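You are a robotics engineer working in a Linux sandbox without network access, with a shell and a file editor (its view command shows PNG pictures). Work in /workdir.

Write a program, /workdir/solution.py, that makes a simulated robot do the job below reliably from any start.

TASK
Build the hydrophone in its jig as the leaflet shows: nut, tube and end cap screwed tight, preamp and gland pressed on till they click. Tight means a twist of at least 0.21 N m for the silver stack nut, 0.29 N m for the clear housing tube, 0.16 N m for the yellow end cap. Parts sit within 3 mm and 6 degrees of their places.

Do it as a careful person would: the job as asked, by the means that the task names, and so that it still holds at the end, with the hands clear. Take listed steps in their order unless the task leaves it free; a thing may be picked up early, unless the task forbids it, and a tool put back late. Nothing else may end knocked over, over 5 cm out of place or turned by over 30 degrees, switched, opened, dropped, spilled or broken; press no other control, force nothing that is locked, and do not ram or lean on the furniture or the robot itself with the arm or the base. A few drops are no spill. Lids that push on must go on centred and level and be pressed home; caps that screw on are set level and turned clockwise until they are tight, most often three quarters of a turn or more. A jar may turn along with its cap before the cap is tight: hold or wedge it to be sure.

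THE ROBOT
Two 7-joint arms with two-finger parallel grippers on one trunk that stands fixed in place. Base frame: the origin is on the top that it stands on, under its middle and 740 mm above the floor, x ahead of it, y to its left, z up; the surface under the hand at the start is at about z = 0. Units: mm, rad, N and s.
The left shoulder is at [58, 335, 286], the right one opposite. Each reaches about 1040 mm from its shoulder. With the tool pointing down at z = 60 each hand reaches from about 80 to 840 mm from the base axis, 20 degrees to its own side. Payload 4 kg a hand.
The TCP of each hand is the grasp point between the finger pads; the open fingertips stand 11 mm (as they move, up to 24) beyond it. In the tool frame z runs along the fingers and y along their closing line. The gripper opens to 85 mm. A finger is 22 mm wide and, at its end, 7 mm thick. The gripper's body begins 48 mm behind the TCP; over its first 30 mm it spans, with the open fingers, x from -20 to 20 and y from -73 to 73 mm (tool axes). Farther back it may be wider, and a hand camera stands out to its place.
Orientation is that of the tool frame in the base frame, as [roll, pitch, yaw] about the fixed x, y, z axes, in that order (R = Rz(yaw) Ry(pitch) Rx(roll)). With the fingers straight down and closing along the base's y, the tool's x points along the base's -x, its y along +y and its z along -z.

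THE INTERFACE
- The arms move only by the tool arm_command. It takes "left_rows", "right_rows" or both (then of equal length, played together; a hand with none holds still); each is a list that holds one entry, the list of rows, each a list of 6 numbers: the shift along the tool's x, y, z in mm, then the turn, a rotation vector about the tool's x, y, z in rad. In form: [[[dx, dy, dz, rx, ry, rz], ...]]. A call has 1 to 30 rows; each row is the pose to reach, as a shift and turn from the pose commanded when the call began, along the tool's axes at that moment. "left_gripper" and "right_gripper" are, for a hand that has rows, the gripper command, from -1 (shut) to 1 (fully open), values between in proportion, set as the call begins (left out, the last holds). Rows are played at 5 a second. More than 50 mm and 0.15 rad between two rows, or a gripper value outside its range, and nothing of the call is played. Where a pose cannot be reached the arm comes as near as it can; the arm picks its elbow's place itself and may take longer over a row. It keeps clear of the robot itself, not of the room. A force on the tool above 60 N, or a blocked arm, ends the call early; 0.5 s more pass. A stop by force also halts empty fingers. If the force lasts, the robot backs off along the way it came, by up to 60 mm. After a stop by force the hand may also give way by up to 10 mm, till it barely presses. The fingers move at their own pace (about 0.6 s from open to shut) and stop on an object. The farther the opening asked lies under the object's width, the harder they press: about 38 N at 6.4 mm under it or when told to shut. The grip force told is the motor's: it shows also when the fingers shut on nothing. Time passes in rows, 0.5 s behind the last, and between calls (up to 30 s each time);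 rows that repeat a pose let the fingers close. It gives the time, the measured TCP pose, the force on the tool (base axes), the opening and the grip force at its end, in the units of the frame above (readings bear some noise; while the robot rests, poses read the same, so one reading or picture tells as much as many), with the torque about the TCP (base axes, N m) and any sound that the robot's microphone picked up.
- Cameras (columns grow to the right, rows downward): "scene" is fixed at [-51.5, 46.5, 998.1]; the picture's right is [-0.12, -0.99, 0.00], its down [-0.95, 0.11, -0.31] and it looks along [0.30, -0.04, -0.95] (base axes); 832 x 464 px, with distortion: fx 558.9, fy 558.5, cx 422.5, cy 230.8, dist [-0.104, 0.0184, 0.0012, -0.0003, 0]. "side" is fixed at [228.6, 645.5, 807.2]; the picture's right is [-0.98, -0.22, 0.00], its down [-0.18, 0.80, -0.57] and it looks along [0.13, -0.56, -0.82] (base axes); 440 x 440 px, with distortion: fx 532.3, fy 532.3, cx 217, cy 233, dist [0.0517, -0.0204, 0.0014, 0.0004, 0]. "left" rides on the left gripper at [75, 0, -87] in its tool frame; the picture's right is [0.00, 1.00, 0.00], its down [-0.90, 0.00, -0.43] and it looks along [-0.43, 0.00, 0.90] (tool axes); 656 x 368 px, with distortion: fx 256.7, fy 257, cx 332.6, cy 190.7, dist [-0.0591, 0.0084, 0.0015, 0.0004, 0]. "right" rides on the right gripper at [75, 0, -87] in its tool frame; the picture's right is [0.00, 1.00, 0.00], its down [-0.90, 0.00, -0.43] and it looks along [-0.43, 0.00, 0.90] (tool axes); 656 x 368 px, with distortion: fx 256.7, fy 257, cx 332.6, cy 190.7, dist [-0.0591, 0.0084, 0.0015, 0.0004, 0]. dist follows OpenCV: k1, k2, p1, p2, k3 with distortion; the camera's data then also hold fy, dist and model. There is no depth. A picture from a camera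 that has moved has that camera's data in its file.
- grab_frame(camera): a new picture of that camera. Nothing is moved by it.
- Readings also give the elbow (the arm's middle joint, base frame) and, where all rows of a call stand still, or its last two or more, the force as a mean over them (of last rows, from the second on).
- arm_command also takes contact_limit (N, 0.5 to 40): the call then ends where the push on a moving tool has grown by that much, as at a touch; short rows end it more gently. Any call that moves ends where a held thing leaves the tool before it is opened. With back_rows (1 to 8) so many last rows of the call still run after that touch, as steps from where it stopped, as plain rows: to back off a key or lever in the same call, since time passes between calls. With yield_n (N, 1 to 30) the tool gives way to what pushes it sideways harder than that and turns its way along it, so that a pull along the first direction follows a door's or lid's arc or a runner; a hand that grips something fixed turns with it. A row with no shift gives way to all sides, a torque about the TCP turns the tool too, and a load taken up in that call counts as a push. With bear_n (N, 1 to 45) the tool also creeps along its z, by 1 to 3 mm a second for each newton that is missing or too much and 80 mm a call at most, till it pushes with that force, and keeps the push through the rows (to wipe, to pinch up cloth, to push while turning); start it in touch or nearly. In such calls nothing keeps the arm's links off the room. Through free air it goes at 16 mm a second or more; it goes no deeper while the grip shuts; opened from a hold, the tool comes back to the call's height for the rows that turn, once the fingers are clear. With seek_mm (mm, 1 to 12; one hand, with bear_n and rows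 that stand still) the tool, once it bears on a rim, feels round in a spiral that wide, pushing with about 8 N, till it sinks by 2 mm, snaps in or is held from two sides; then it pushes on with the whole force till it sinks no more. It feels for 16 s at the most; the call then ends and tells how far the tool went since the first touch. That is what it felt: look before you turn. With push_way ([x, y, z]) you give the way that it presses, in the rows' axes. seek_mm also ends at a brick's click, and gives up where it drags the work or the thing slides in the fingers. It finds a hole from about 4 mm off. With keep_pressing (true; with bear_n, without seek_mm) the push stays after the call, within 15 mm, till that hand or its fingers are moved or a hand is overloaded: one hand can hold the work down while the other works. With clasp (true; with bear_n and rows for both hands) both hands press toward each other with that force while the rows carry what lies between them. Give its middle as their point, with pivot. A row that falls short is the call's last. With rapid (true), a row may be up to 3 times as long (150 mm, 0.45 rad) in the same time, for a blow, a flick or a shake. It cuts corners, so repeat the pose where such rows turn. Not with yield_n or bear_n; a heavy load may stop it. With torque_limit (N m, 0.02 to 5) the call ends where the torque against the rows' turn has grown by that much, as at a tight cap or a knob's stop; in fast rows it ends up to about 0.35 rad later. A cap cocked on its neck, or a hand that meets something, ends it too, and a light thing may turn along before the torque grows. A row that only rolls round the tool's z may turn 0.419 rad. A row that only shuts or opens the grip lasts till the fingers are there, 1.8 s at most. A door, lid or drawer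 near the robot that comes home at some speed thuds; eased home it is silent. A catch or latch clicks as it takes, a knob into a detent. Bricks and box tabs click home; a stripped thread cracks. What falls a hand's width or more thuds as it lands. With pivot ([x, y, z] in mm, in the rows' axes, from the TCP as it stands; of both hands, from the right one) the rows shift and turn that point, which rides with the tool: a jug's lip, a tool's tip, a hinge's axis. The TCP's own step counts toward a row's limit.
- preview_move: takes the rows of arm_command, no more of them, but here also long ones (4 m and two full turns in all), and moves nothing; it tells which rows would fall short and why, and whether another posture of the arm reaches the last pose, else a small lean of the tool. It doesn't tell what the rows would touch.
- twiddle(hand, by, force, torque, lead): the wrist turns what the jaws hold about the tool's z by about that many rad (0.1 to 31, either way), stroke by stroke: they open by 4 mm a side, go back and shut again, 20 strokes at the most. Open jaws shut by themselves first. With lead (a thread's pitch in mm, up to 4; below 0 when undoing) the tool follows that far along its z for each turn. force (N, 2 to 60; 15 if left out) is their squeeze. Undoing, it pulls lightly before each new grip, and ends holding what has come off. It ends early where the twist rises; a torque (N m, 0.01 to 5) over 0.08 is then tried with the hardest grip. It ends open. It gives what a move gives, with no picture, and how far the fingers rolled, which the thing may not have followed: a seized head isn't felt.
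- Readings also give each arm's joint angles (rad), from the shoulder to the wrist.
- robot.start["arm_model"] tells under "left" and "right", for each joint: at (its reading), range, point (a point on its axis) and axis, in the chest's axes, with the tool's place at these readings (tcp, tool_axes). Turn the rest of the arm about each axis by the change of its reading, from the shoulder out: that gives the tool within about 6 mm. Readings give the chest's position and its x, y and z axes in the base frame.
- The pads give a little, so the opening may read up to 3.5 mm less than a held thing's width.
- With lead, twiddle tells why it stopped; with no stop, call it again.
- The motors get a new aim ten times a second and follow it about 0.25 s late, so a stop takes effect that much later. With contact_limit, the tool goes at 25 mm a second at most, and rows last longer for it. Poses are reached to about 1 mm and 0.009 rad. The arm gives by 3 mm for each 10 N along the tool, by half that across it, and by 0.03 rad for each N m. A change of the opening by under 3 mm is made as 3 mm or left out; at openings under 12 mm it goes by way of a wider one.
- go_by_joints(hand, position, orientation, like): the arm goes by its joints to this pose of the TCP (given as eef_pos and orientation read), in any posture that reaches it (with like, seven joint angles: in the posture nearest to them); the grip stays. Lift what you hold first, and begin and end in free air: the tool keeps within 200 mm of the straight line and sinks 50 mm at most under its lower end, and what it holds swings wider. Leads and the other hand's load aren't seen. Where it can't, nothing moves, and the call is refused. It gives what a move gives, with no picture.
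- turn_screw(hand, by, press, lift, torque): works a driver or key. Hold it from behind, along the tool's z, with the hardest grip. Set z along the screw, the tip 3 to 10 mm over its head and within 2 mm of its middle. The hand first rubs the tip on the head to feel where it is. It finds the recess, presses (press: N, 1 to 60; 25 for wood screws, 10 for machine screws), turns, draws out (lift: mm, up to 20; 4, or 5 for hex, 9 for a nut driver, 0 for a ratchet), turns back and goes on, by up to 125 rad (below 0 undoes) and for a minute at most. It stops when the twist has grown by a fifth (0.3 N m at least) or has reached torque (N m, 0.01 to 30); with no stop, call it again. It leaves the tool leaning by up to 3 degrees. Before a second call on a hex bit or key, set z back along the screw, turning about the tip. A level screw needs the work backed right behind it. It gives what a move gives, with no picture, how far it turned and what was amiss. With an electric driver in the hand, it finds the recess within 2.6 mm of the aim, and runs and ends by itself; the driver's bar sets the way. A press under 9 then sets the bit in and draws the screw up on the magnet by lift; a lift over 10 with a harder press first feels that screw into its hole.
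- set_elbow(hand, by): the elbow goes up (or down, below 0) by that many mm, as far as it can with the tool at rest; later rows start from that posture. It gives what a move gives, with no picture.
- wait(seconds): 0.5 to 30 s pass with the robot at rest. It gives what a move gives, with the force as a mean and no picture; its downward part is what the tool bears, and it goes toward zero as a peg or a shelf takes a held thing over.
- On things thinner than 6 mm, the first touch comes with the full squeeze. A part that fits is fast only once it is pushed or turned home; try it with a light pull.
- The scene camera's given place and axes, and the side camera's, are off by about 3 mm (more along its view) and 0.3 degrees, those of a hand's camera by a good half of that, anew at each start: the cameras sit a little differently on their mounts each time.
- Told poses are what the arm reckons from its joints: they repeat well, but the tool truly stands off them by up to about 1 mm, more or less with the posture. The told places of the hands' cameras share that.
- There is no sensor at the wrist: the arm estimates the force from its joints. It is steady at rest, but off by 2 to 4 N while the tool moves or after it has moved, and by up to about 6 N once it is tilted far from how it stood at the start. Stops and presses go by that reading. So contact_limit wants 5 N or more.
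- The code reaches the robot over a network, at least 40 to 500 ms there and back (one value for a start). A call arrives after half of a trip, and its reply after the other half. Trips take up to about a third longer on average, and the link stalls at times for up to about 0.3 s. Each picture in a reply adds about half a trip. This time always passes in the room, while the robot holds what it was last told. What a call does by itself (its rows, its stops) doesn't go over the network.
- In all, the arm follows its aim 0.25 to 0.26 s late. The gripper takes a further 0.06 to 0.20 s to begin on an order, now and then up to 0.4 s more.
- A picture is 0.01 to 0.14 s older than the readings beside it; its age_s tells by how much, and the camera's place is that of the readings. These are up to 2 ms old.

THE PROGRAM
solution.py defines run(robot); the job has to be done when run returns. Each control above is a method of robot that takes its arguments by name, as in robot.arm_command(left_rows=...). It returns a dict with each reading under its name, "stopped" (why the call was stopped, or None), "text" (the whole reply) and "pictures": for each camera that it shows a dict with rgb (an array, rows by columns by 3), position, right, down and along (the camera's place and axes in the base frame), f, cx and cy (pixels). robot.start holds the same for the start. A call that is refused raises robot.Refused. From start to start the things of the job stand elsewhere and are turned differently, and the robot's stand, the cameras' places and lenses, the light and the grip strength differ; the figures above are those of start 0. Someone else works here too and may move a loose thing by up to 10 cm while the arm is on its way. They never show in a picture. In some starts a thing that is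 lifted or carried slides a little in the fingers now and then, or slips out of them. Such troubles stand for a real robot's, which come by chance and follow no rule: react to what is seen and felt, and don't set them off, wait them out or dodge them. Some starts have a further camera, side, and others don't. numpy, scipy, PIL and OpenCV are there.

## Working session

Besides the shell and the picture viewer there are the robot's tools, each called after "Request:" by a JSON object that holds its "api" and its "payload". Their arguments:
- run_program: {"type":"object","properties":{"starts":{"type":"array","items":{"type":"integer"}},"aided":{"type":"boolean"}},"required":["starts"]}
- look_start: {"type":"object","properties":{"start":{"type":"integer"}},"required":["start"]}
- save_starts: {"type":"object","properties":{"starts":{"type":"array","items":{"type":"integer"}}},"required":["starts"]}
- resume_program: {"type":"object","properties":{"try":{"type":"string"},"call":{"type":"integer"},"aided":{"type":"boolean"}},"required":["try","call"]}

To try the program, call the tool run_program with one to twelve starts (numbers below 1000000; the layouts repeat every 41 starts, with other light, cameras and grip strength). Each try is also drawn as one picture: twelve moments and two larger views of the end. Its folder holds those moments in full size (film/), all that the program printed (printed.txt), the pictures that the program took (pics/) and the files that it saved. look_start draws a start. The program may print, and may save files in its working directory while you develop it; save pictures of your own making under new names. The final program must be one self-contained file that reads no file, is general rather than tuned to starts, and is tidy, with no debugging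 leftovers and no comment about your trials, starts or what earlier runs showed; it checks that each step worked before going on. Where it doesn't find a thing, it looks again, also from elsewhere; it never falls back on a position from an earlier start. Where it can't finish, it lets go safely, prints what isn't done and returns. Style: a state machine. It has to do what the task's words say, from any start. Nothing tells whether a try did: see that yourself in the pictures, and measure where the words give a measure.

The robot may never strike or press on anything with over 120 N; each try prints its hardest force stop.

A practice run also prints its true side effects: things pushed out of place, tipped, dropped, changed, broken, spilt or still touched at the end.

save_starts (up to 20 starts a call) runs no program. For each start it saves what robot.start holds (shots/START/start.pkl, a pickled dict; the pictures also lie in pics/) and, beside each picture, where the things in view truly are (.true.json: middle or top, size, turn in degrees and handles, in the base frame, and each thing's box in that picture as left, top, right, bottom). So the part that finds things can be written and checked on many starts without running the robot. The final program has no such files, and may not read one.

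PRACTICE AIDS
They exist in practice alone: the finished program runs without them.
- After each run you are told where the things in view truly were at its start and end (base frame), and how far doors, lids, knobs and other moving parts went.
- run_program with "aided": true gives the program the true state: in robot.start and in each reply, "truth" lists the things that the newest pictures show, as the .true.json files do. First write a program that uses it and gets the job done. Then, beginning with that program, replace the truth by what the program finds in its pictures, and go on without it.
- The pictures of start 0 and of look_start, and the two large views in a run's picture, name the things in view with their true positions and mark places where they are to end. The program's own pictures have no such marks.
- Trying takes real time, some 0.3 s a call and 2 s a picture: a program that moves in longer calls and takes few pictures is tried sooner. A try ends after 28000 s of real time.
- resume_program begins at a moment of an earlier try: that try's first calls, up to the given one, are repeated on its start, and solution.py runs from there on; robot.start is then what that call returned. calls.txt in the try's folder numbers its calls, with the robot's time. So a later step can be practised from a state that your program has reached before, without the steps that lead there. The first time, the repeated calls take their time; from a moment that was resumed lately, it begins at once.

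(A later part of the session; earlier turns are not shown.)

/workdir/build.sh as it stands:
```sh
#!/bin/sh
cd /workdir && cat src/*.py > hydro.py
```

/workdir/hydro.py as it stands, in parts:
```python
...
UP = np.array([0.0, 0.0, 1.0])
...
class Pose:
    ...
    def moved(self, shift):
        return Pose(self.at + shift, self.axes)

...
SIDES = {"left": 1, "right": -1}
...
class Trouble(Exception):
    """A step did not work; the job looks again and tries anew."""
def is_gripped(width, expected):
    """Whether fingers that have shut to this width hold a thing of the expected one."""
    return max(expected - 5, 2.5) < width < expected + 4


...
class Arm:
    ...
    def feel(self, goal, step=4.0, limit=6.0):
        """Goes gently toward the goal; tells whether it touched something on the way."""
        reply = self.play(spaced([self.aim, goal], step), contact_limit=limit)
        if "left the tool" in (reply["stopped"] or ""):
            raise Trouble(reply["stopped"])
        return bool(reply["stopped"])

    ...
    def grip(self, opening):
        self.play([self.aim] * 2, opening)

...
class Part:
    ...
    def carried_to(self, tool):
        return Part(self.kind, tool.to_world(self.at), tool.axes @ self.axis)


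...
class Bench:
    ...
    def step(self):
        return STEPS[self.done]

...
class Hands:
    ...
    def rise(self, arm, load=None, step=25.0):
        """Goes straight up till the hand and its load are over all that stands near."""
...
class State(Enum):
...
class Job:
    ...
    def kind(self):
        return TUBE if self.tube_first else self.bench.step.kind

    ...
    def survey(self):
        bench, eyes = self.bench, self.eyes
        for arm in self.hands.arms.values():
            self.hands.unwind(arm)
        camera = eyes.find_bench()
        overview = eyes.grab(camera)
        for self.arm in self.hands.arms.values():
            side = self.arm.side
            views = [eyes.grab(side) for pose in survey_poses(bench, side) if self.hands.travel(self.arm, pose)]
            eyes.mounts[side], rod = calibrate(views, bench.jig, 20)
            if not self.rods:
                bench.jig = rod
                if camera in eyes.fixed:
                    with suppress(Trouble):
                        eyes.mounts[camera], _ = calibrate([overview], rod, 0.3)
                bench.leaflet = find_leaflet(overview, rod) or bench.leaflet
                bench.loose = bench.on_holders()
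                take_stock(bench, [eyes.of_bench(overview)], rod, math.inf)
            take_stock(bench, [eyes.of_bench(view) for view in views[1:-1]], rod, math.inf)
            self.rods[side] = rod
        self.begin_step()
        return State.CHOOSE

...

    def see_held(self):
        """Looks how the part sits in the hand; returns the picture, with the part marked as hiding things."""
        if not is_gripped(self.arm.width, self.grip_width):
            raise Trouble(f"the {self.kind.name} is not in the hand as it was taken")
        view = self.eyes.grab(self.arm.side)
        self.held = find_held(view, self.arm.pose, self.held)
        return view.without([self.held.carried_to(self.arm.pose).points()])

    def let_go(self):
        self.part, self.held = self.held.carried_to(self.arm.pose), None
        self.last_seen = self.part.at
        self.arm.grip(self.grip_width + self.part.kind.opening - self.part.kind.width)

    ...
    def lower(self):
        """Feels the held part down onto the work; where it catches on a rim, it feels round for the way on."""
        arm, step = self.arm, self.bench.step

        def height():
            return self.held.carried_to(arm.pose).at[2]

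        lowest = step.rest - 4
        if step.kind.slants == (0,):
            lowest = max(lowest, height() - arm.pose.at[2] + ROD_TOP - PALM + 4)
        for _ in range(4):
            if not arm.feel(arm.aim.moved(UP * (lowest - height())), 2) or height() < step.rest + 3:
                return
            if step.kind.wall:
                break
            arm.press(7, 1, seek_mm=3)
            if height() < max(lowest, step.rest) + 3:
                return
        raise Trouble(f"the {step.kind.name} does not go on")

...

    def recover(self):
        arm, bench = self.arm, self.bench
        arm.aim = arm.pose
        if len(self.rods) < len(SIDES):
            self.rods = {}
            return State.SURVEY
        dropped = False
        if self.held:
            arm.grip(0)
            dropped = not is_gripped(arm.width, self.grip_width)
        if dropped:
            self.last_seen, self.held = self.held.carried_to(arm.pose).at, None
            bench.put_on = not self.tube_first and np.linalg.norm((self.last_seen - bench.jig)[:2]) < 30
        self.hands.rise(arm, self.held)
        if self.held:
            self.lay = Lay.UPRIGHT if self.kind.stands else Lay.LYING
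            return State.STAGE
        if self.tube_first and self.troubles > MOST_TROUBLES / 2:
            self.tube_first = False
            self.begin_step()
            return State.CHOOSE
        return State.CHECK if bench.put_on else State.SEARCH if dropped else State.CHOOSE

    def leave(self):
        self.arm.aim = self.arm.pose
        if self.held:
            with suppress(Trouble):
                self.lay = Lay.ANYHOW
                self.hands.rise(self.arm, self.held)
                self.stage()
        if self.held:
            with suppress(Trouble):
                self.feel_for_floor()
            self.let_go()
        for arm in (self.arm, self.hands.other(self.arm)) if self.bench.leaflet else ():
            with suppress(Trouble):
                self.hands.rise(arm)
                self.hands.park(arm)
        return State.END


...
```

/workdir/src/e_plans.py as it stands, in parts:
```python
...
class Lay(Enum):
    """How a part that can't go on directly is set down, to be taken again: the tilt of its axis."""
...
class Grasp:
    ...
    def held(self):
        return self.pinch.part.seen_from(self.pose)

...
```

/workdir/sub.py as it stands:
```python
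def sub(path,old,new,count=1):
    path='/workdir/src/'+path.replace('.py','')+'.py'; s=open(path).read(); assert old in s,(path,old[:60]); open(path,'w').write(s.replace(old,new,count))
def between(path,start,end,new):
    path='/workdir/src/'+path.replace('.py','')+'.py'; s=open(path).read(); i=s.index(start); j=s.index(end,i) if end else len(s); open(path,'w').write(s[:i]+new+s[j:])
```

```bash
cd /workdir && cat src/d_kit.py src/i_hands.py
```

```text
# ---------------------------------------------------------------- the kit and its leaflet

@dataclass(frozen=True)
class Band:
    """A slice of a round thing, between two heights and two radii; a cone loses `taper` on its way up."""
    paint: str
    low: float
    high: float
    inner: float
    outer: float
    taper: float = 0.0

    def corners(self):
        return [(self.inner, self.low), (self.outer, self.low), (self.outer - self.taper, self.high),
                (self.inner, self.high)]

    def lifted(self, rise):
        return replace(self, low=self.low + rise, high=self.high + rise)


@dataclass(frozen=True)
class Kind:
    """A round part. Heights count from its middle along its axis, which points up once it is fitted."""
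    name: str
    bands: tuple                # what is seen of it; it is spotted by the first band's paint
    width: float                # what the pads close on
    hold: tuple                 # the heights that the pads cover when they come along the axis
    waist: tuple                # the same when they come from the side
    slants: tuple = (0,)        # angles between fingers and axis with which it can be fitted
    wall: float = 0.0           # a soft ring is pinched by its wall, at this radius
    either_way: bool = False    # both ends are alike
    stands: bool = True

    @cached_property
    def radius(self):
        return max(band.outer for band in self.bands)

    @cached_property
    def half(self):
        return max(-band.low for band in self.bands)

    @property
    def flat(self):
        return self.half < self.radius

    @property
    def opening(self):
        """How far the fingers open to take it or let it go."""
        return min(self.width + (8 if self.wall else 16), FULL_OPENING)


def ring(name, paint, inner, outer, half, **grip):
    return Kind(name, (Band(paint, -half, half, inner, outer),), either_way=True,
                **{"width": 2 * outer, "waist": (-half, half), **grip})


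SEAL = ring("seal ring", "red", 23, 28.4, 2.5, width=5, hold=(-2.5, 2.5), slants=(38,), wall=26)
SLEEVE = ring("sleeve", "blue", 3.4, 6, 22.5, hold=(6.5, 22.5), waist=(0, 20))
PIEZO = ring("piezo ring", "cream", 6.5, 17, 4, hold=(-3.2, 4))
COPPER = ring("contact ring", "copper", 6.5, 19, 2.5, hold=(-3, 2.5))
WEIGHT = ring("tail weight", "brass", 3.5, 19, 7, hold=(-5, 7))
NUT = Kind("stack nut", (Band("silver", -3, 7, 2.9, 13.9), Band("silver", -7, -3, 3.7, 7.1)),
           width=27.8, hold=(-4, 7), waist=(-3, 7))
PREAMP = Kind("preamp", (Band("green", -9, 7, 5.5, 17), Band("green", -9, 7, 3.2, 5.5), Band("gilt", 7, 9, 2, 5)),
              width=34, hold=(-6, 7), waist=(-9, 7))
TUBE = Kind("housing tube", (Band("dark", -56, -42, 23.3, 27.7), Band("clear", -42, 46, 23.3, 26),
                             Band("dark", 46, 56, 22.5, 24.4)), width=53, hold=(26, 56), waist=(6, 28))
CAP = Kind("end cap", (Band("yellow", 0.3, 10, 5.1, 28.9), Band("yellow", -10, 0.3, 24.6, 28.9)),
           width=58, hold=(-6, 10), waist=(-10, 10))
GLAND = Kind("cable gland", (Band("black", -10.5, 3.5, 0, 9), Band("black", 3.5, 19.5, 0, 6.5, 2.8),
                             Band("gilt", -19.5, -10.5, 0, 5)),
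             width=18.5, hold=(-5.5, 3.5), waist=(-8.5, 13.5), slants=(0, 90), stands=False)


@dataclass(frozen=True)
class Step:
    """One part of the build. Heights are those of the part's middle over the bench."""
    kind: Kind
    rest: float                 # how far down the hand can put it
    home: float                 # where it ends
    twist: float = 0.0          # the least twist that makes it tight (N m)
    pitch: float = 0.0
    push: float = 0.0           # the force that makes it click (N)


STEPS = (Step(SEAL, 41, 21.5), Step(SLEEVE, 56.5, 56.5),
         *(Step(kind, z, z) for kind, z in zip((PIEZO, COPPER) * 4, np.arange(38, 78, 6.5))),
         Step(WEIGHT, 87.5, 87.2), Step(NUT, 108, 101.4, twist=0.21, pitch=1.0), Step(PREAMP, 128, 117.7, push=20),
         Step(TUBE, 84.4, 80, twist=0.29, pitch=1.5), Step(CAP, 140.6, 136, twist=0.16, pitch=1.5),
         Step(GLAND, 163, 157.2, push=24))


@dataclass(frozen=True, eq=False)
class Part:
    kind: Kind
    at: np.ndarray
    axis: np.ndarray
    belief: float = 1.0         # how well it has matched the pictures so far

    @property
    def tilt(self):
        return angle_between(self.axis, UP)

    @cached_property
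    def pose(self):
        return Pose(self.at, turn(across(self.axis) * self.tilt))

    @property
    def body(self):
        return Cylinder(self.at - self.kind.half * self.axis, self.at + self.kind.half * self.axis, self.kind.radius)

    @property
    def depth(self):
        """How far its lowest point is under its middle."""
        return self.kind.half * abs(self.axis[2]) + self.kind.radius * math.sin(self.tilt)

    def points(self):
        return self.body.points()

    def seen_from(self, tool):
        return Part(self.kind, tool.to_local(self.at), self.axis @ tool.axes)

    def carried_to(self, tool):
        return Part(self.kind, tool.to_world(self.at), tool.axes @ self.axis)


BOARD_TOP, PLATE_TOP, BOSS_TOP, ROD_TOP = 9.0, 20.0, 34.0, 123.0
JIG_HALF = 49.0
BOARD_FROM, BOARD_TO = vec(-138, -300, -20), vec(162, 300, BOARD_TOP)
TABLE_FROM, TABLE_TO = vec(-385, -630), vec(330, 590)
PEDESTALS = ((5, 170), (5, 240), (-70, 170), (-70, 240), (5, -105), (-70, -105), (-70, -175))
CROSS, PIN, BUSH = vec(90, 120, 0), vec(0, 110, 0), vec(95, -215, 0)
HOLDER_TOP = 17.0
LEAFLET_WIDTH, LEAFLET_HEIGHT, LEAFLET_SLOPE = 420.0, 297.0, rad(27)
TRAVEL_HEIGHT = 82.0      # nothing that lies loose on the bench is as high as this


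@dataclass
class Bench:
    """What is known of the work place."""
    mast_top: np.ndarray        # the end of the camera mast between the arms
    jig: np.ndarray = None      # the rod's axis, at the height of the bench
    leaflet: Pose = None        # the middle of its lower edge, with z up along the sheet
    loose: list = field(default_factory=list)       # the parts that are not yet on the work
    felt: list = field(default_factory=list)        # obstacles that were felt where nothing was seen
    done: int = 0               # how many steps of the build are done
    put_on: bool = False        # the part of the present step has been let go on the work

    @property
    def step(self):
        return STEPS[self.done]

    def step_of(self, kind):
        return next(step for step in STEPS[self.done:] if step.kind is kind)

    def box(self, low, high):
        return Box.between(self.jig + low, self.jig + high)

    def floor(self, points, margin=0.0):
        """The height of the jig, the board or the bench under the points."""
        beside = (points - self.jig)[..., :2]
        on_board = np.maximum(BOARD_FROM[:2] - beside, beside - BOARD_TO[:2]).max(-1) <= margin
        return np.where(np.abs(beside).max(-1) <= JIG_HALF + margin, PLATE_TOP, BOARD_TOP * on_board)

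    def is_on_holder(self, part):
        beside = (part.at - self.jig)[:2]
        return np.linalg.norm(vec(*PEDESTALS) - beside, axis=1).min() < 6 or np.linalg.norm(CROSS[:2] - beside) < 12

    def props_up(self, part):
        """Whether there is something at the part's rim that it may lean on."""
        points = part.points()
        return not self.is_on_holder(part) and (np.ptp(self.floor(points)) > 0 or clearance(points, self.holders()) < 3)

    def laid(self, part):
        """The part as it comes to rest at its place: flat, tipped over the board's edge, or lying."""
        kind, way, rise = part.kind, unit(part.axis * vec(1, 1, 0)), abs(part.axis[2])
        if rise < 0.45:
            span = 0.85 * max(kind.half, kind.radius)
            back, front = self.floor(part.at + np.outer((-span, span), way))
            axis = unit(2 * span * way + UP * (front - back))
            return Part(kind, at_height(part.at, (back + front) / 2 + kind.radius), axis)
        lowest = part.at + kind.radius * way * np.sign(part.axis[2])
        floor = HOLDER_TOP if rise > 0.99 and self.is_on_holder(part) else self.floor(lowest)
        return replace(part, at=at_height(part.at, floor + part.depth))

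    def on_holders(self):
        """The rings as they lie on the holders that the board has for them."""
        places = [(SEAL, *CROSS[:2])] + [(PIEZO if y > 0 else COPPER, x, y) for x, y in PEDESTALS]
        return [Part(kind, self.jig + vec(x, y, HOLDER_TOP + kind.half), UP) for kind, x, y in places]

    def built(self):
        newest = [Part(self.step.kind, self.jig + UP * self.step.rest, UP)] if self.put_on else []
        return [Part(step.kind, self.jig + UP * step.home, UP) for step in STEPS[:self.done]] + newest

    def work(self):
        """What stands in the jig."""
        foot = [Cylinder.standing(self.jig, 22, BOSS_TOP, PLATE_TOP), Cylinder.standing(self.jig, 3, ROD_TOP, BOSS_TOP)]
        return foot + [part.body for part in self.built()]

    def work_top(self):
        return max(body.head[2] for body in self.work())

    def holders(self):
        arms = [self.box(CROSS - half, CROSS + half + UP * HOLDER_TOP) for half in (vec(34, 3, 0), vec(3, 34, 0))]
        return arms + [self.box(vec(-JIG_HALF, -JIG_HALF, 0), vec(JIG_HALF, JIG_HALF, PLATE_TOP)),
                       Cylinder.standing(self.jig + PIN, 3, 22), Cylinder.standing(self.jig + BUSH, 14, 20),
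                       *(Cylinder.standing(self.jig + vec(x, y, 0), 10, 20) for x, y in PEDESTALS)]

    def trunk(self):
        """The robot's stands, with the lower part of the camera mast between its arms."""
        mast_foot = vec(-20, 0, 100)
        return [Cylinder.standing(0 * UP, 58, 60), Cylinder(mast_foot, 0.4 * mast_foot + 0.6 * self.mast_top, 28),
                *(Cylinder.standing(shoulder(side), 56, 340) for side in SIDES)]

    def room(self):
        """The leaflet behind the board, the walls with the window sill, and the robot's trunk."""
        sheet = vec(40, LEAFLET_WIDTH / 2, LEAFLET_HEIGHT / 2)
        return [Box(Pose(self.leaflet.to_world(sheet * vec(1, 0, 1)), self.leaflet.axes), sheet + 3),
                self.box(vec(405, -2000, -500), vec(900, 2000, 2000)),
                self.box(vec(345, -2000, 310), vec(900, 2000, 2000)),
                self.box(vec(-2000, -1200, -500), vec(900, -650, 2000)),
                Box.between((-70, -36, 0), (82, 36, 135)), *self.trunk()]

    def obstacles(self, but=None):
        """Everything but the floor."""
        parts = [part.body for part in self.loose if part is not but]
        return self.work() + self.holders() + self.room() + self.felt + parts

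    def tall_things(self):
        return self.work() + [part.body for part in self.loose if part.points()[:, 2].max() > TRAVEL_HEIGHT - 20]

    def travel_obstacles(self):
        low_things = self.box(vec(-2000, -2000, -500), vec(2000, 2000, TRAVEL_HEIGHT - 20))
        return [low_things] + self.tall_things() + self.room()

    def is_clear(self, points, obstacles, margin):
        return (points[:, 2] - self.floor(points)).min() > 0.5 and clearance(points, obstacles, margin) >= margin


# ---------------------------------------------------------------- both hands on the bench

def loaded_hand(load):
    """Points round the hand and the part that it holds, if any, in the tool frame."""
    return hand_envelope() if load is None else np.vstack([hand_envelope(), load.points()])


class Hands:
    """Moves the two arms about the bench, one at a time, while the other waits at its side."""

    def __init__(self, robot, bench):
        readings = dict(robot.start)
        self.arms = {side: Arm(robot, side, readings) for side in SIDES}
        self.bench = bench

    def other(self, arm):
        return next(other for other in self.arms.values() if other is not arm)

    def nearest(self, place):
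        return self.arms["left" if place[1] > 0 else "right"]

    def tools(self):
        return {side: arm.aim for side, arm in self.arms.items()}

    def unwind(self, arm):
        """Takes the arm up, and then to its waiting place by its joints, whatever posture it is in."""
        pose = PARKED[arm.side]
        if arm.aim.at[2] < pose.at[2] - 50:
            arm.run([Pose(at_height(arm.aim.at, pose.at[2] - 30), arm.aim.axes)], 30)
        arm.call("go_by_joints", hand=arm.side, position=pose.at.tolist(), like=PARKED_JOINTS,
                 orientation=Rotation.from_matrix(pose.axes).as_euler("xyz").tolist())
        arm.aim = arm.pose

    def park(self, arm):
        if np.linalg.norm(arm.aim.at - PARKED[arm.side].at) > 10:
            if arm.tangled or not self.move(arm, PARKED[arm.side]):
                self.unwind(arm)

    def travel(self, arm, goal, load=None, opening=None):
        """Takes the hand to the goal after the other has made room; tells whether there was a way."""
        self.park(self.other(arm))
        if arm.tangled:
            self.unwind(arm)
        if self.move(arm, goal, load, opening):
            return True
        for yaw in (90, 180, 270):
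            halfway = Pose(vec(370, 200 * SIDES[arm.side], 280), tool_axes(rad(yaw)))
            if any(self.routes(arm, halfway, goal, load)) and self.move(arm, halfway, load):
                return self.move(arm, goal, load, opening)
        return False

    def routes(self, arm, start, goal, load):
        obstacles = self.bench.travel_obstacles() + self.other(arm).links()
        return find_routes(arm.side, start, goal, loaded_hand(load), obstacles)

    def rise(self, arm, load=None, step=25.0):
        """Goes straight up till the hand and its load are over all that stands near."""
        points, obstacles = arm.aim.to_world(loaded_hand(load)), self.bench.tall_things()
        lift = max(TRAVEL_HEIGHT - points[:, 2].min(), 0)
        while clearance(points + UP * lift, obstacles) < 12:
            lift += 4
        if lift > 3:
            arm.run([arm.aim.moved(UP * lift)], step)

    def move(self, arm, goal, load=None, opening=None):
        for route in islice(self.routes(arm, arm.aim, goal, load), 3):
            if arm.can_follow(route):
                arm.run(route, 40 if load is None else 32, opening)
                arm.raise_elbow()
                return True
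        return False
```

```bash
cd /workdir && cat src/h_stock.py && ls runs | tail -30
```

```text
# ---------------------------------------------------------------- keeping track of the parts

SURE, FAINT = 0.45, 0.22      # scores of a match that leaves no doubt, and of one that is hardly a match


def showing(views, part):
    """The pictures that show the part's place, the nearest last."""
    shown = [view for view in views if view.shows(part.points()).mean() > 0.7]
    return sorted(shown, key=lambda view: view.scale(part.at) * -unit(part.at - view.camera.at)[2])


def follow(bench, views, part):
    """Fits a part anew in the two nearest pictures that show its place, whichever way up explains more of its edges.
    Returns its score and the part."""
    def explained(sighting):
        return sighting[0] * math.sqrt(sum(len(view.outline(shape, sighting[1].pose)[0]) for view in views))

    views, kind, shape = showing(views, part)[-2:], part.kind, shape_of(part.kind)
    if not views:
        return 0.0, part
    _, pixel = match(views[-1], shape, part.pose, 7 * views[-1].scale(part.at), coarseness(views[-1], part))
    part = seen_at(views[-1], part, pixel)
    axes = (part.axis, -part.axis) if kind.flat and not kind.either_way else (part.axis,)
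    return max((refine(bench, views, replace(part, axis=axis)) for axis in axes), key=explained)


def overlap(one, other):
    return min(one.body.distance(other.at), other.body.distance(one.at)) < 3


def is_credible(bench, part):
    """Whether a new sighting is to be believed; the board's holders look much like rings."""
    on_bush = np.linalg.norm((part.at - bench.jig - BUSH)[:2]) < 8 and part.kind.flat and part.kind.radius < 25
    return part.belief > (SURE if bench.is_on_holder(part) and part.kind is not SEAL else FAINT) and not on_bush


def take_stock(bench, views, around, radius, wanted=None):
    """Brings the loose parts within the radius round a place up to date; returns those that are seen."""
    needed = Counter(step.kind for step in STEPS[bench.done:])
    kept, sightings = [], []
    for part in bench.loose:
        if np.linalg.norm((part.at - around)[:2]) > radius or not showing(views, part):
            kept.append(part)
            continue
        score, fitted = follow(bench, views, part)
        if part.kind is not wanted:
            sightings.append(replace(fitted if score > FAINT else part, belief=(score + part.belief) / 2))
        elif score > FAINT:
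            sightings.append(replace(fitted, belief=score))

    def likeliest():
        chosen = []
        for part in sorted(kept + sightings, key=lambda part: -part.belief):
            if (sum(other.kind is part.kind for other in chosen) < needed[part.kind]
                    and not any(overlap(part, other) for other in chosen)):
                chosen.append(part)
        return chosen

    for kind, view in product(needed, views):
        anew = kind is wanted and view is views[0]
        sure = [part for part in likeliest() if part.belief > SURE and not (anew and part.kind is kind)]
        if sum(part.kind is kind for part in sure) < needed[kind]:
            for score, part in spot(bench, view.without(part.points() for part in sure), kind, around, radius):
                score, part = follow(bench, views, part) if score > FAINT / 2 and len(views) > 1 else (score, part)
                sighting = replace(part, belief=score - 0.08 * (kind is not wanted))
                if is_credible(bench, sighting):
                    sightings.append(sighting)
    bench.loose = likeliest()
    return [part for part in bench.loose if part in sightings]


def find_again(view, part):
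    """Where a part that was fitted before lies in a new picture; None if it is not there any more."""
    shape = shape_of(part.kind)
    _, pixel = match(view, shape, part.pose, 4 * view.scale(part.at), coarseness(view, part))
    spread = vec(3, 3, 0.1, 1e-3, 1e-3, 0.03)
    pose = fit([view], shape, seen_at(view, part, pixel).pose, spread, part.pose)
    found = Part(part.kind, pose.at, pose.axes[:, 2])
    same = np.linalg.norm(found.at - part.at) < 4 and angle_between(found.axis, part.axis) < rad(5)
    return found if same and match(view, shape, pose)[0] > FAINT else None


def find_held(view, tool, held):
    """How the part really sits between the pads, where it may have slid or swung, or sag if it is soft."""
    shape, soft = shape_of(held.kind), bool(held.kind.wall)
    pads = held.at * vec(1, 0, 1) if soft else UP * (tip_reach(held.kind.width) - 6)
    rough, give = coarseness(view, held.carried_to(tool)), 0.1 if soft else 0.01

    def sighting(swing, slide, sag):
        swung = turn(vec(0, rad(swing), 0)) @ turn(np.cross(held.axis, vec(0, rad(sag), 0)))
        guess = Part(held.kind, pads + swung @ (held.at - pads), swung @ held.axis).carried_to(tool)
        pose = fit([view], shape, guess.pose.moved(-UP * slide), vec(0.7, 0.3, 1.2, give, 0.04, give), frame=tool.axes,
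                   reaches=(rough + 2, rough + 2, 3, 2, 2, 1.5))
        scores = vec(*(match(view, shape, pose, painted=painted)[0] for painted in (True, False)))
        return scores, Part(held.kind, pose.at, pose.axes[:, 2]).seen_from(tool)

    scores, part = sighting(0, 0, 0)
    if scores.min() < SURE:
        ways = (product(range(-24, 25, 6), (-2, 1, 4), (-10, 0, 10)) if soft
                else product(range(-40, 41, 8), (-3, 0, 4, 8), (0,)))
        rival_scores, rival = max((sighting(*way) for way in ways), key=lambda option: option[0].sum())
        if (rival_scores > np.maximum(scores + 0.12, 0.3)).all():
            return rival
    return part if scores[1] > FAINT / 2 else held


def find_rod(view, done, rod):
    """The axis of the work as this picture shows it, from where it was seen before."""
    return fit([view], work_shape(done), Pose(rod, np.eye(3)), np.r_[0.7, 0.7, 0.2, LEVEL]).at * vec(1, 1, 0)


def find_on_work(view, done, rod):
    """The part of the present step as it sits on the work; None if it is not there."""
    step = STEPS[done]
    shape = Shape(step.kind.bands, screens=tuple(band.lifted(-step.home) for band in work_bands(done)))
    heights = np.arange(step.home - 2, max(step.rest + 8, ROD_TOP + step.kind.half + 2), 1.5)
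    poses = [Pose(rod + UP * z, np.eye(3)) for z in heights]
    poses = [max(poses, key=lambda p: match(view, shape, p, 2, 2)[0])]
    if step.kind.wall:
        poses += [Part(step.kind, rod + vec(0, 0, step.home + 7) + 2 * way, unit(UP + 0.28 * way)).pose
                  for way in map(heading, np.radians(range(0, 360, 30)))]
    spread = vec(1.5, 1.5, 3, 0.08, 0.08, 1e-4) if step.kind.wall else vec(0.4, 0.4, 3, 0.03, 0.03, 1e-4)
    pose = max((fit([view], shape, p, spread, reaches=(4, 3, 2, 1.5)) for p in poses),
               key=lambda p: match(view, shape, p)[0])
    return Part(step.kind, pose.at, pose.axes[:, 2]) if match(view, shape, pose)[0] > FAINT else None


class Eyes:
    """The cameras, with what has been learnt of their mounts and colours."""

    def __init__(self, robot, arms, bench):
        self.robot, self.arms, self.bench = robot, arms, bench
        self.fixed = sorted(set(robot.start["pictures"]) - set(SIDES))
        self.mounts, self.whites = {}, {}

    def grab(self, camera):
        """A new picture, with the robot's own body marked as hiding things."""
        picture = self.robot.grab_frame(camera=camera)["pictures"][camera]
        told = Pose(vec(*picture["position"]), np.column_stack([picture[way] for way in ("right", "down", "along")]))
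        pose = corrected(told, self.mounts.get(camera, np.zeros(6)))
        if camera not in self.whites and self.bench.jig is not None:
            board = self.bench.jig + flat_grid(BOARD_FROM, BOARD_TO, 10, BOARD_TOP).reshape(-1, 3)
            self.whites[camera] = View(picture, pose, 1).balance(board)
        view = View(picture, pose, self.whites.get(camera, 1))
        for arm in self.arms.values():
            if arm.side == camera:
                view = view.without(arm.pose.to_world(points) for points in jaw_points(arm.width))
            else:
                view = view.without_limbs(arm.links())
        return view

    def of_bench(self, view):
        """The picture with the leaflet, the work and the robot's stands marked as hiding things."""
        sheet = block_points((0, -LEAFLET_WIDTH / 2 - 3, 0), (1, LEAFLET_WIDTH / 2 + 3, LEAFLET_HEIGHT + 10), 40)
        bodies = [body.points() for body in self.bench.work()]
        return view.without([self.bench.leaflet.to_world(sheet)] + bodies).without_limbs(self.bench.trunk())

    def find_bench(self):
        """Finds the board and the leaflet with the first camera that shows both; returns that camera."""
        for camera in self.fixed + list(SIDES):
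            self.bench.jig = find_board(self.grab(camera))
            if self.bench.jig is not None:
                self.bench.leaflet = find_leaflet(self.grab(camera), self.bench.jig)
                if self.bench.leaflet is not None:
                    return camera
        raise Trouble("the board with its leaflet is not to be seen")


032_start54
032_start55
032_start56
032_start57
032_start58
032_start59
032_start60
033_start82
033_start83
033_start84
033_start85
033_start86
033_start87
033_start88
033_start89
033_start90
033_start91
033_start92
033_start95
034_start20
034_start21
034_start22
034_start23
034_start24
034_start25
034_start26
034_start27
034_start28
034_start29
035_start22
```

```bash
cd /workdir && cat > t/ed1.py <<'EOF'
from sub import *
sub('j_job','''    def see_held(self):
        """Looks how the part sits in the hand; returns the picture, with the part marked as hiding things."""
        if not is_gripped(self.arm.width, self.grip_width):
            raise Trouble(f"the {self.kind.name} is not in the hand as it was taken")
        view''','''    def check_grip(self):
        if not is_gripped(self.arm.width, self.grip_width):
            raise Trouble(f"the {self.kind.name} has slipped out of the fingers")

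    def see_held(self):
        """Looks how the part sits in the hand; returns the picture, with the part marked as hiding things."""
        self.check_grip()
        view''')
sub('j_job','''        def height():
            return self.held.carried_to(arm.pose).at[2]
''','''        def height():
            self.check_grip()
            return self.held.carried_to(arm.pose).at[2]
''')
sub('j_job','''            if not arm.feel(arm.aim.moved(UP * (lowest - height())), 2) or height() < step.rest + 3:
                return
''','''            touched = arm.feel(arm.aim.moved(UP * (lowest - height())), 2)
            if height() < step.rest + 3 or not touched:
                return
''')
between('j_job','''    def recover(self):''','''        self.hands.rise(arm, self.held)
        if self.held:
            self.lay''','''    def notice_drop(self):
        """Whether the part has slipped out. If so the fingers open, for they may have shut on something else."""
        self.arm.aim = self.arm.pose
        if not self.held:
            return False
        self.arm.grip(0)
        if is_gripped(self.arm.width, self.grip_width):
            return False
        self.let_go()
        self.bench.put_on = not self.tube_first and np.linalg.norm((self.last_seen - self.bench.jig)[:2]) < 30
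        return True

    def recover(self):
        arm, bench = self.arm, self.bench
        dropped = self.notice_drop()
        if len(self.rods) < len(SIDES):
            self.rods = {}
            return State.SURVEY
''')
sub('j_job','''        self.arm.aim = self.arm.pose
        if self.held:
            with suppress(Trouble):
                self.lay = Lay.ANYHOW''','''        with suppress(Trouble):
            self.notice_drop()
        if self.held:
            with suppress(Trouble):
                self.lay = Lay.ANYHOW''')
EOF
python - < t/ed1.py && ./build.sh && cat src/e_plans.py
```

```text
# ---------------------------------------------------------------- where the hand goes

YAWS = np.array([turn(UP * rad(degrees)) for degrees in range(0, 360, 15)])
LEANS = (0, 12, -12, 24, -24, 35, -35, 45, -45)
FLOOR_GAP = 1.2           # the fingertips stay this far over what a part lies on
STEEPEST_SET_DOWN = rad(92)


class Lay(Enum):
    """How a part that can't go on directly is set down, to be taken again: the tilt of its axis."""
    UPRIGHT = 0.0
    TIPPED = rad(48)      # a flat part falls onto its face from there
    LYING = math.pi / 2
    ANYHOW = None         # as it comes, with the fingers straight down


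@dataclass
class Pinch:
    """A way to pinch a part: the line on it that the pads should cover, and the tool orientations for that."""
    part: Part
    line: np.ndarray
    axes: np.ndarray
    width: float
    opening: float
    wall: float = 0.0


@dataclass(eq=False)
class Grasp:
    side: str
    pose: Pose
    pinch: Pinch
    cost: float

    @cached_property
    def held(self):
        return self.pinch.part.seen_from(self.pose)

    @cached_property
    def hover(self):
        """The pose from which the hand comes in."""
        lowest = self.pose.to_world(hand_points(self.pinch.opening))[:, 2].min()
        way = self.pose.axes[:, 2]
        return self.pose.moved(way * max(TRAVEL_HEIGHT - lowest, 45) / way[2])


def fits_directly(held):
    """Whether a part that is held like this can go straight onto the work."""
    slant = math.degrees(angle_between(held.axis, -UP))
    return abs(held.axis[1]) < 0.3 and any(abs(slant - allowed) < 1 for allowed in held.kind.slants)


def raised(pose, points, height):
    """The pose, lifted till none of its points is below that height."""
    return pose.moved(UP * max(height - pose.to_world(points)[:, 2].min(), 0))


def axes_closing_along(closing, ways, leans):
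    """Tool orientations with the fingers along these ways, and with these leans from the steepest way."""
    steepest = unit(closing * closing[2] - UP)
    leaning = [turn(closing * rad(lean)) @ steepest for lean in leans]
    ways = ways + [way for way in leaning if all(way @ other < math.cos(rad(3)) for other in ways)]
    return [np.column_stack([np.cross(closing, way), closing, way]) for way in ways if way[2] < -0.64]


def pinches(part, cramped):
    """The ways to pinch a part; in a cramped place also those that grip it less well."""
    kind, flat = part.kind, abs(part.axis[2]) > math.cos(rad(40))
    gap = 7 if cramped else kind.opening - kind.width
    spins = range(0, 360, 15) if flat else [end + roll for end in (0, 180) for roll in (0, 15, -15, 28, -28)]
    for turned in [part, replace(part, axis=-part.axis)][:1 + (kind.either_way and not flat)]:
        axes = []
        for spin in spins:
            closing = turn(turned.axis * rad(spin)) @ across(turned.axis)
            level = abs(closing[2]) < 0.03
            if level or flat or cramped:
                ways = [turn(closing * rad(slant)) @ -turned.axis for s in kind.slants for slant in {s, -s}]
                axes += axes_closing_along(closing, ways, LEANS if not kind.wall and (level or not flat) else ())
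        span = kind.hold if flat and turned.axis[2] > 0 else kind.waist
        line = turned.at + np.linspace(*span, 16)[:, None] * turned.axis
        room = kind.half - span[1]
        for shift in (0, room, -room, -2 * room) if cramped and room > 5 else (0,):
            for wall in {kind.wall, -kind.wall} if axes else ():
                yield Pinch(turned, line + shift * turned.axis, np.array(axes), kind.width, kind.width + gap, wall)
    if cramped and abs(part.axis[2]) < 0.65 and 2 * kind.half + gap < FULL_OPENING:
        axes = np.array(axes_closing_along(part.axis, [], LEANS) + axes_closing_along(-part.axis, [], LEANS))
        level, rim = across(part.axis), max(kind.radius - 8, 0)
        upward = np.cross(part.axis, level)
        for aside, rise in ((0, 0), (6, 0), (-6, 0), (0, rim), (0.7 * rim, 0.7 * rim), (-0.7 * rim, 0.7 * rim)):
            line = part.at + aside * level + (rise + np.linspace(-1, 2, 16)[:, None]) * upward
            yield Pinch(part, line, axes, 2 * kind.half, 2 * kind.half + gap)


def place_pads(bench, pinch):
    """For each orientation, the TCP that covers the pinch's line best, and the share that it covers."""
    tip, axes, middle = tip_reach(pinch.width), pinch.axes, pinch.line.mean(0)
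    along = np.abs(axes[:, :, 2] @ (pinch.line[-1] - middle))
    crosswise = np.linalg.norm(np.cross(axes[:, :, 2], pinch.part.axis), axis=1)
    if pinch.wall:
        offsets, depth = -7.5 * np.sign(axes[:, 2, :1]), along + 2.5
    else:
        offsets = np.tile(vec(0, 2.5, -2.5, 5, -5, 7, -7), (len(axes), 1))
        depth = along + min(pinch.part.kind.radius, 9) * crosswise
    places = np.stack(np.broadcast_arrays(offsets, pinch.wall, tip - depth[:, None]), -1)
    at = middle - np.einsum("nij,nkj->nki", axes, places)
    edges = ((pinch.width / 2, tip), (pinch.width / 2 + 7, tip), (pinch.opening / 2 + 7, tip_reach(pinch.opening)))
    corners = np.array([[(x, side * y, z) for x in (PAD_HALF, -PAD_HALF) for y, z in edges] for side in (1, -1)])
    corners = at[:, :, None, None] + np.einsum("nij,fcj->nfci", axes, corners)[:, None]
    lack = (bench.floor(corners, 1).max(-1) + FLOOR_GAP - corners[..., 2].min(-1)).max(-1).clip(0)
    upward = unit(UP - axes[:, :, 1] * axes[:, 2:, 1])
    at = at + (upward / upward[:, 2:])[:, None] * lack[..., None]
    local = np.einsum("nkpi,nij->nkpj", pinch.line - at[:, :, None], axes)
    covered = (np.abs(local[..., 0]) < PAD_HALF + 0.1) & (local[..., 2] < tip + 0.1 - 1.5 * crosswise[:, None, None])
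    shares = covered.mean(-1) - np.abs(local[..., 0].mean(-1)) / 60
    return at[np.arange(len(at)), shares.argmax(1)], shares.max(1)


def crossing(bench, side, places):
    """A cost for reaching over to the other arm's side."""
    return np.maximum(-SIDES[side] * (places[..., 1] - bench.jig[1]) - 40, 0) / 200


def find_grasps(bench, part, hands, cramped):
    """All grasps of the part that are in reach, best first; hands tells how each tool stands now."""
    grasps = []
    for pinch in pinches(part, cramped):
        at, cover = place_pads(bench, pinch)
        fingers = pinch.axes[:, :, 2]
        for side, now in hands.items():
            slack = np.min([posture(side, p, pinch.axes).slack for p in (at, at - 75 * fingers, at + 80 * UP)], 0)
            costs = (strain(slack) + 2 * (1 - cover) + np.arccos(np.minimum(-fingers[:, 2], 1)) ** 2
                     + 2 * np.abs(pinch.axes[:, 2, 1]) + np.linalg.norm(pinch.line.mean(0) - part.at) / 60
                     + crossing(bench, side, part.at)
                     + 0.08 * np.linalg.norm(rotvec_of(now.axes.T @ pinch.axes), axis=1))
            grasps += [Grasp(side, Pose(at[i], pinch.axes[i]), pinch, costs[i])
                       for i in np.flatnonzero((slack > 0) & (cover > 0.3))]
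    return sorted(grasps, key=lambda grasp: grasp.cost)


def has_room(grasp, obstacles, gap):
    """Whether the open fingers keep that gap from the obstacles on their way in, and the housing some more."""
    fingers, housing = finger_points(grasp.pinch.opening), housing_points(grasp.pinch.opening)
    if grasp.pose.to_world(housing)[:, 2].min() < BOARD_TOP + 10:
        return False
    return all(clearance(p.to_world(fingers), obstacles, gap) >= gap
               and clearance(p.to_world(housing), obstacles, gap + 5) >= gap + 5
               for p in (grasp.pose.towards(grasp.hover, share) for share in (0, 1, 0.25, 0.5)))


def resting_axes(held, lay):
    """Tool orientations, one for each yaw, that lay the held part like that."""
    if lay is Lay.ANYHOW:
        return YAWS @ TOOL_DOWN
    axis = TOOL_DOWN @ held.axis
    way = unit(axis * vec(1, 1, 0) + vec(0.01, 0, 0))
    return YAWS @ shortest_turn(axis, way * math.sin(lay.value) + UP * math.cos(lay.value)) @ TOOL_DOWN


def holding(held, axes, at, axis):
    """The tool pose, turned least from those axes, that holds the part at that place with its axis that way."""
    axes = shortest_turn(axes @ held.axis, axis) @ axes
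    return Pose(at - axes @ held.at, axes)


def upright_poses(side, at, now):
    """Poses at that place with the fingers down, the easiest first."""
    axes = YAWS @ TOOL_DOWN
    costs = strain(posture(side, at, axes).slack) + 0.1 * np.linalg.norm(rotvec_of(now.axes.T @ axes), axis=1)
    return [Pose(at, axes[i]) for i in np.argsort(costs)]


def entry_height(bench, kind):
    """The height of a part's middle as it waits over the work."""
    return bench.work_top() + kind.half + 12


def fit_poses(bench, side, held, now):
    """Tool poses that hold the part over the work with a free way down, best first."""
    step, top = bench.step_of(held.kind), entry_height(bench, held.kind)
    points = hand_points(held.kind.opening)
    obstacles = bench.obstacles()[len(bench.work()):] + waiting_arm(side)
    options = []
    for axes in resting_axes(held, Lay.UPRIGHT):
        pose = Pose(bench.jig + UP * top - axes @ held.at, axes)
        slack = postures(side, [pose.moved(UP * 30), pose, pose.moved(UP * (step.home - top))]).slack.min()
        if slack > 0:
            options.append((strain(slack) + 0.1 * np.linalg.norm(rotvec_of(now.axes.T @ axes)), pose))
    for _, pose in sorted(options, key=lambda option: option[0]):
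        path = [pose.moved(UP * (z - top)).to_world(points) for z in np.linspace(top, max(step.rest, 40), 4)]
        if all(bench.is_clear(p, obstacles, 8) for p in path):
            yield pose


def free_spots(bench, part):
    """Level places with room for the part, on the board or beside it."""
    x, y = np.meshgrid(np.arange(-190, 130, 30.0), np.arange(-440, 441, 30.0))
    spots = bench.jig + np.column_stack([x.ravel(), y.ravel(), np.zeros(x.size)])
    size = math.hypot(part.kind.radius, part.kind.half * (part.kind is not TUBE))
    spots[:, 2] = bench.floor(spots)
    room = np.min([o.distance(spots + UP * 6) for o in bench.obstacles(but=part)], 0) - size
    level = bench.floor(spots, size + 8) == spots[:, 2]
    inside = bench.box(BOARD_FROM + vec(size + 8, size + 8, 0), BOARD_TO - vec(size + 8, size + 8, 0))
    level &= (spots[:, 2] == 0) | (inside.distance(spots * vec(1, 1, 0)) <= 0)
    free = level & (room > 16) & (spots[:, 2] < PLATE_TOP)
    return spots[free], room[free]


def drop_for(held, lay):
    """How far the held part falls when it is laid like that, as the hand must stay clear; None if too far."""
    turned = Pose(0 * UP, resting_axes(held, lay)[0])
    resting = held.carried_to(turned)
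    tips, housing = (turned.to_world(points)[:, 2].min() - resting.at[2] + resting.depth
                     for points in (finger_points(held.kind.width), housing_points(FULL_OPENING)))
    drop = max(0.6 - tips, 10 - housing, 0)
    return drop if drop <= (16 if lay is Lay.ANYHOW or held.kind.flat else 5) else None


def set_down_poses(bench, part, side, held, lay):
    """Tool poses that set the held part down like that, best first."""
    kind, drop = held.kind, drop_for(held, lay)
    if drop is None:
        return
    spots, room = free_spots(bench, part)
    axes = resting_axes(held, lay)
    resting = held.carried_to(Pose(0 * UP, axes[0]))
    at = (spots + UP * (resting.depth + drop))[:, None] - axes @ held.at
    slack = np.minimum(posture(side, at, axes).slack, posture(side, at + UP * 90, axes).slack)
    from_above = np.max([posture(s, spots + UP * 2 * kind.half, YAWS[:, None] @ TOOL_DOWN).slack for s in SIDES], (0, 1))
    liked_room, liked_distance = (90, 340) if kind is TUBE else (45, 0)
    costs = strain(slack) + (strain(from_above) + crossing(bench, side, spots) - np.minimum(room, liked_room) / 45
                             + np.abs(np.linalg.norm(spots - bench.jig, axis=1) - liked_distance) / 300)[:, None]
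    lowest = at[..., 2] + (housing_points(FULL_OPENING) @ axes[0][2]).min()
    costs[(slack < 0.03) | (lowest < BOARD_TOP + 9.9)] = math.inf
    obstacles, points = bench.obstacles(but=part) + waiting_arm(side), hand_points(kind.opening)
    used = Counter()
    for index in np.argsort(costs, axis=None)[:min(600, np.isfinite(costs).sum())]:
        place, yaw = divmod(index, len(axes))
        pose, variety = Pose(at[place, yaw], axes[yaw]), yaw // 2 if lay is Lay.LYING else place
        if used[variety] < 2 and all(bench.is_clear(p.to_world(points), obstacles, 10)
                                     for p in (pose, pose.moved(UP * 70))):
            used[variety] += 1
            yield pose


def plan_picks(bench, part, hands, regrasps=2):
    """Ways to take the part, best first: a grasp, and how to set it down if it can't go on directly."""
    obstacles = {side: bench.obstacles(but=part) + waiting_arm(side) for side in hands}

    @cache
    def grasps(cramped):
        return find_grasps(bench, part, hands, cramped) if regrasps > 1 or not cramped else []

    def roomy(options, gap):
        return (grasp for grasp in options if has_room(grasp, obstacles[grasp.side], gap))

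    def direct(cramped):
        for gap in (6, 2):
            for grasp in roomy((grasp for grasp in grasps(cramped) if fits_directly(grasp.held)), gap):
                if any(fit_poses(bench, grasp.side, grasp.held, grasp.pose)):
                    yield grasp, None

    def staged(cramped, lay):
        leans = {grasp: angle_between(resting_axes(grasp.held, lay)[0][:, 2], -UP) for grasp in grasps(cramped)}
        ranked = sorted((g for g in leans if leans[g] < STEEPEST_SET_DOWN), key=lambda g: g.cost + 0.7 * leans[g] ** 2)
        for grasp in islice(roomy((g for g in ranked if drop_for(g.held, lay) is not None), 2), 4 * regrasps):
            if any(useful_set_downs(bench, part, grasp.side, grasp.held, lay, hands)):
                yield grasp, lay

    for tight in (False, True):
        yield from direct(tight)
        if regrasps > 0 and part.kind.stands:
            yield from staged(tight, Lay.UPRIGHT)
    if regrasps > 1:
        for lay, tight in product([Lay.TIPPED] * part.kind.flat + [Lay.LYING], (False, True)):
            yield from staged(tight, lay) if part.tilt > rad(50) else ()
        for tight, least_gap in ((False, 2), (True, 2), (True, -1.5)):
            yield from ((grasp, Lay.ANYHOW) for grasp in roomy(grasps(tight), least_gap))


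def useful_set_downs(bench, part, side, held, lay, hands):
    """The set-down poses from which the part can be taken again in a better way."""
    rest = replace(bench, loose=[other for other in bench.loose if other is not part])
    for pose in islice(set_down_poses(bench, part, side, held, lay), 0, 8, 2):
        placed = held.carried_to(pose)
        placed = rest.laid(replace(placed, axis=UP) if lay is Lay.TIPPED else placed)
        if any(plan_picks(rest, placed, hands, regrasps=int(lay is Lay.LYING and part.kind.stands))):
            yield pose


def view_poses(bench, side, target, liked_axes, slant, taken=()):
    """Tool poses from which the open hand's camera sees the target at that slant from above, best first.
    They keep away from the camera places that were taken before."""
    axes = np.concatenate([[liked_axes]] + [YAWS @ tool_axes(0, rad(lean)) for lean in (0, -20, 20, 38)])
    turning = np.linalg.norm(rotvec_of(liked_axes.T @ axes), axis=1)
    options = []
    for distance, (x, y) in product((165, 205, 260), ((-0.2, 0.36), (-0.2, -0.36), (-0.3, 0), (-0.85, 0))):
        sight = axes @ unit(vec(x, y, 1))
        at = target - axes @ CAMERA_IN_TOOL - distance * sight
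        slack = posture(side, at, axes).slack
        costs = strain(slack) / 2 + 3 * np.abs(np.arccos(-sight[:, 2]) - slant) + distance / 150 + 0.3 * turning
        for place in taken:
            costs += 2 * np.maximum(sight @ unit(target - place) - 0.8, 0) / 0.2
        options += [(costs[i], Pose(at[i], axes[i])) for i in np.flatnonzero(slack > 0)]
    obstacles = bench.travel_obstacles()
    screens = [body for body in bench.tall_things() if body.distance(target) > 20]
    for _, pose in sorted(options, key=lambda option: option[0]):
        line = np.linspace(pose.to_world(CAMERA_IN_TOOL), target, 20)
        if clearance(pose.to_world(hand_envelope()), obstacles) > 12 and clearance(line, screens) > 5:
            yield pose


def survey_poses(bench, side):
    """Tool poses over the work, turned all round, in which the hand's camera sees most of the board."""
    for roll, height, shift in ((45, 150, 75), (45, 175, 0), (135, 175, 0), (225, 175, 0), (315, 175, 0), (225, 150, 75)):
        axes = tool_axes(bearing(bench.jig - shoulder(side)) - SIDES[side] * rad(roll))
        yield Pose(bench.jig + UP * (height + bench.work_top() - ROD_TOP) - shift * axes[:, 0], axes)
```

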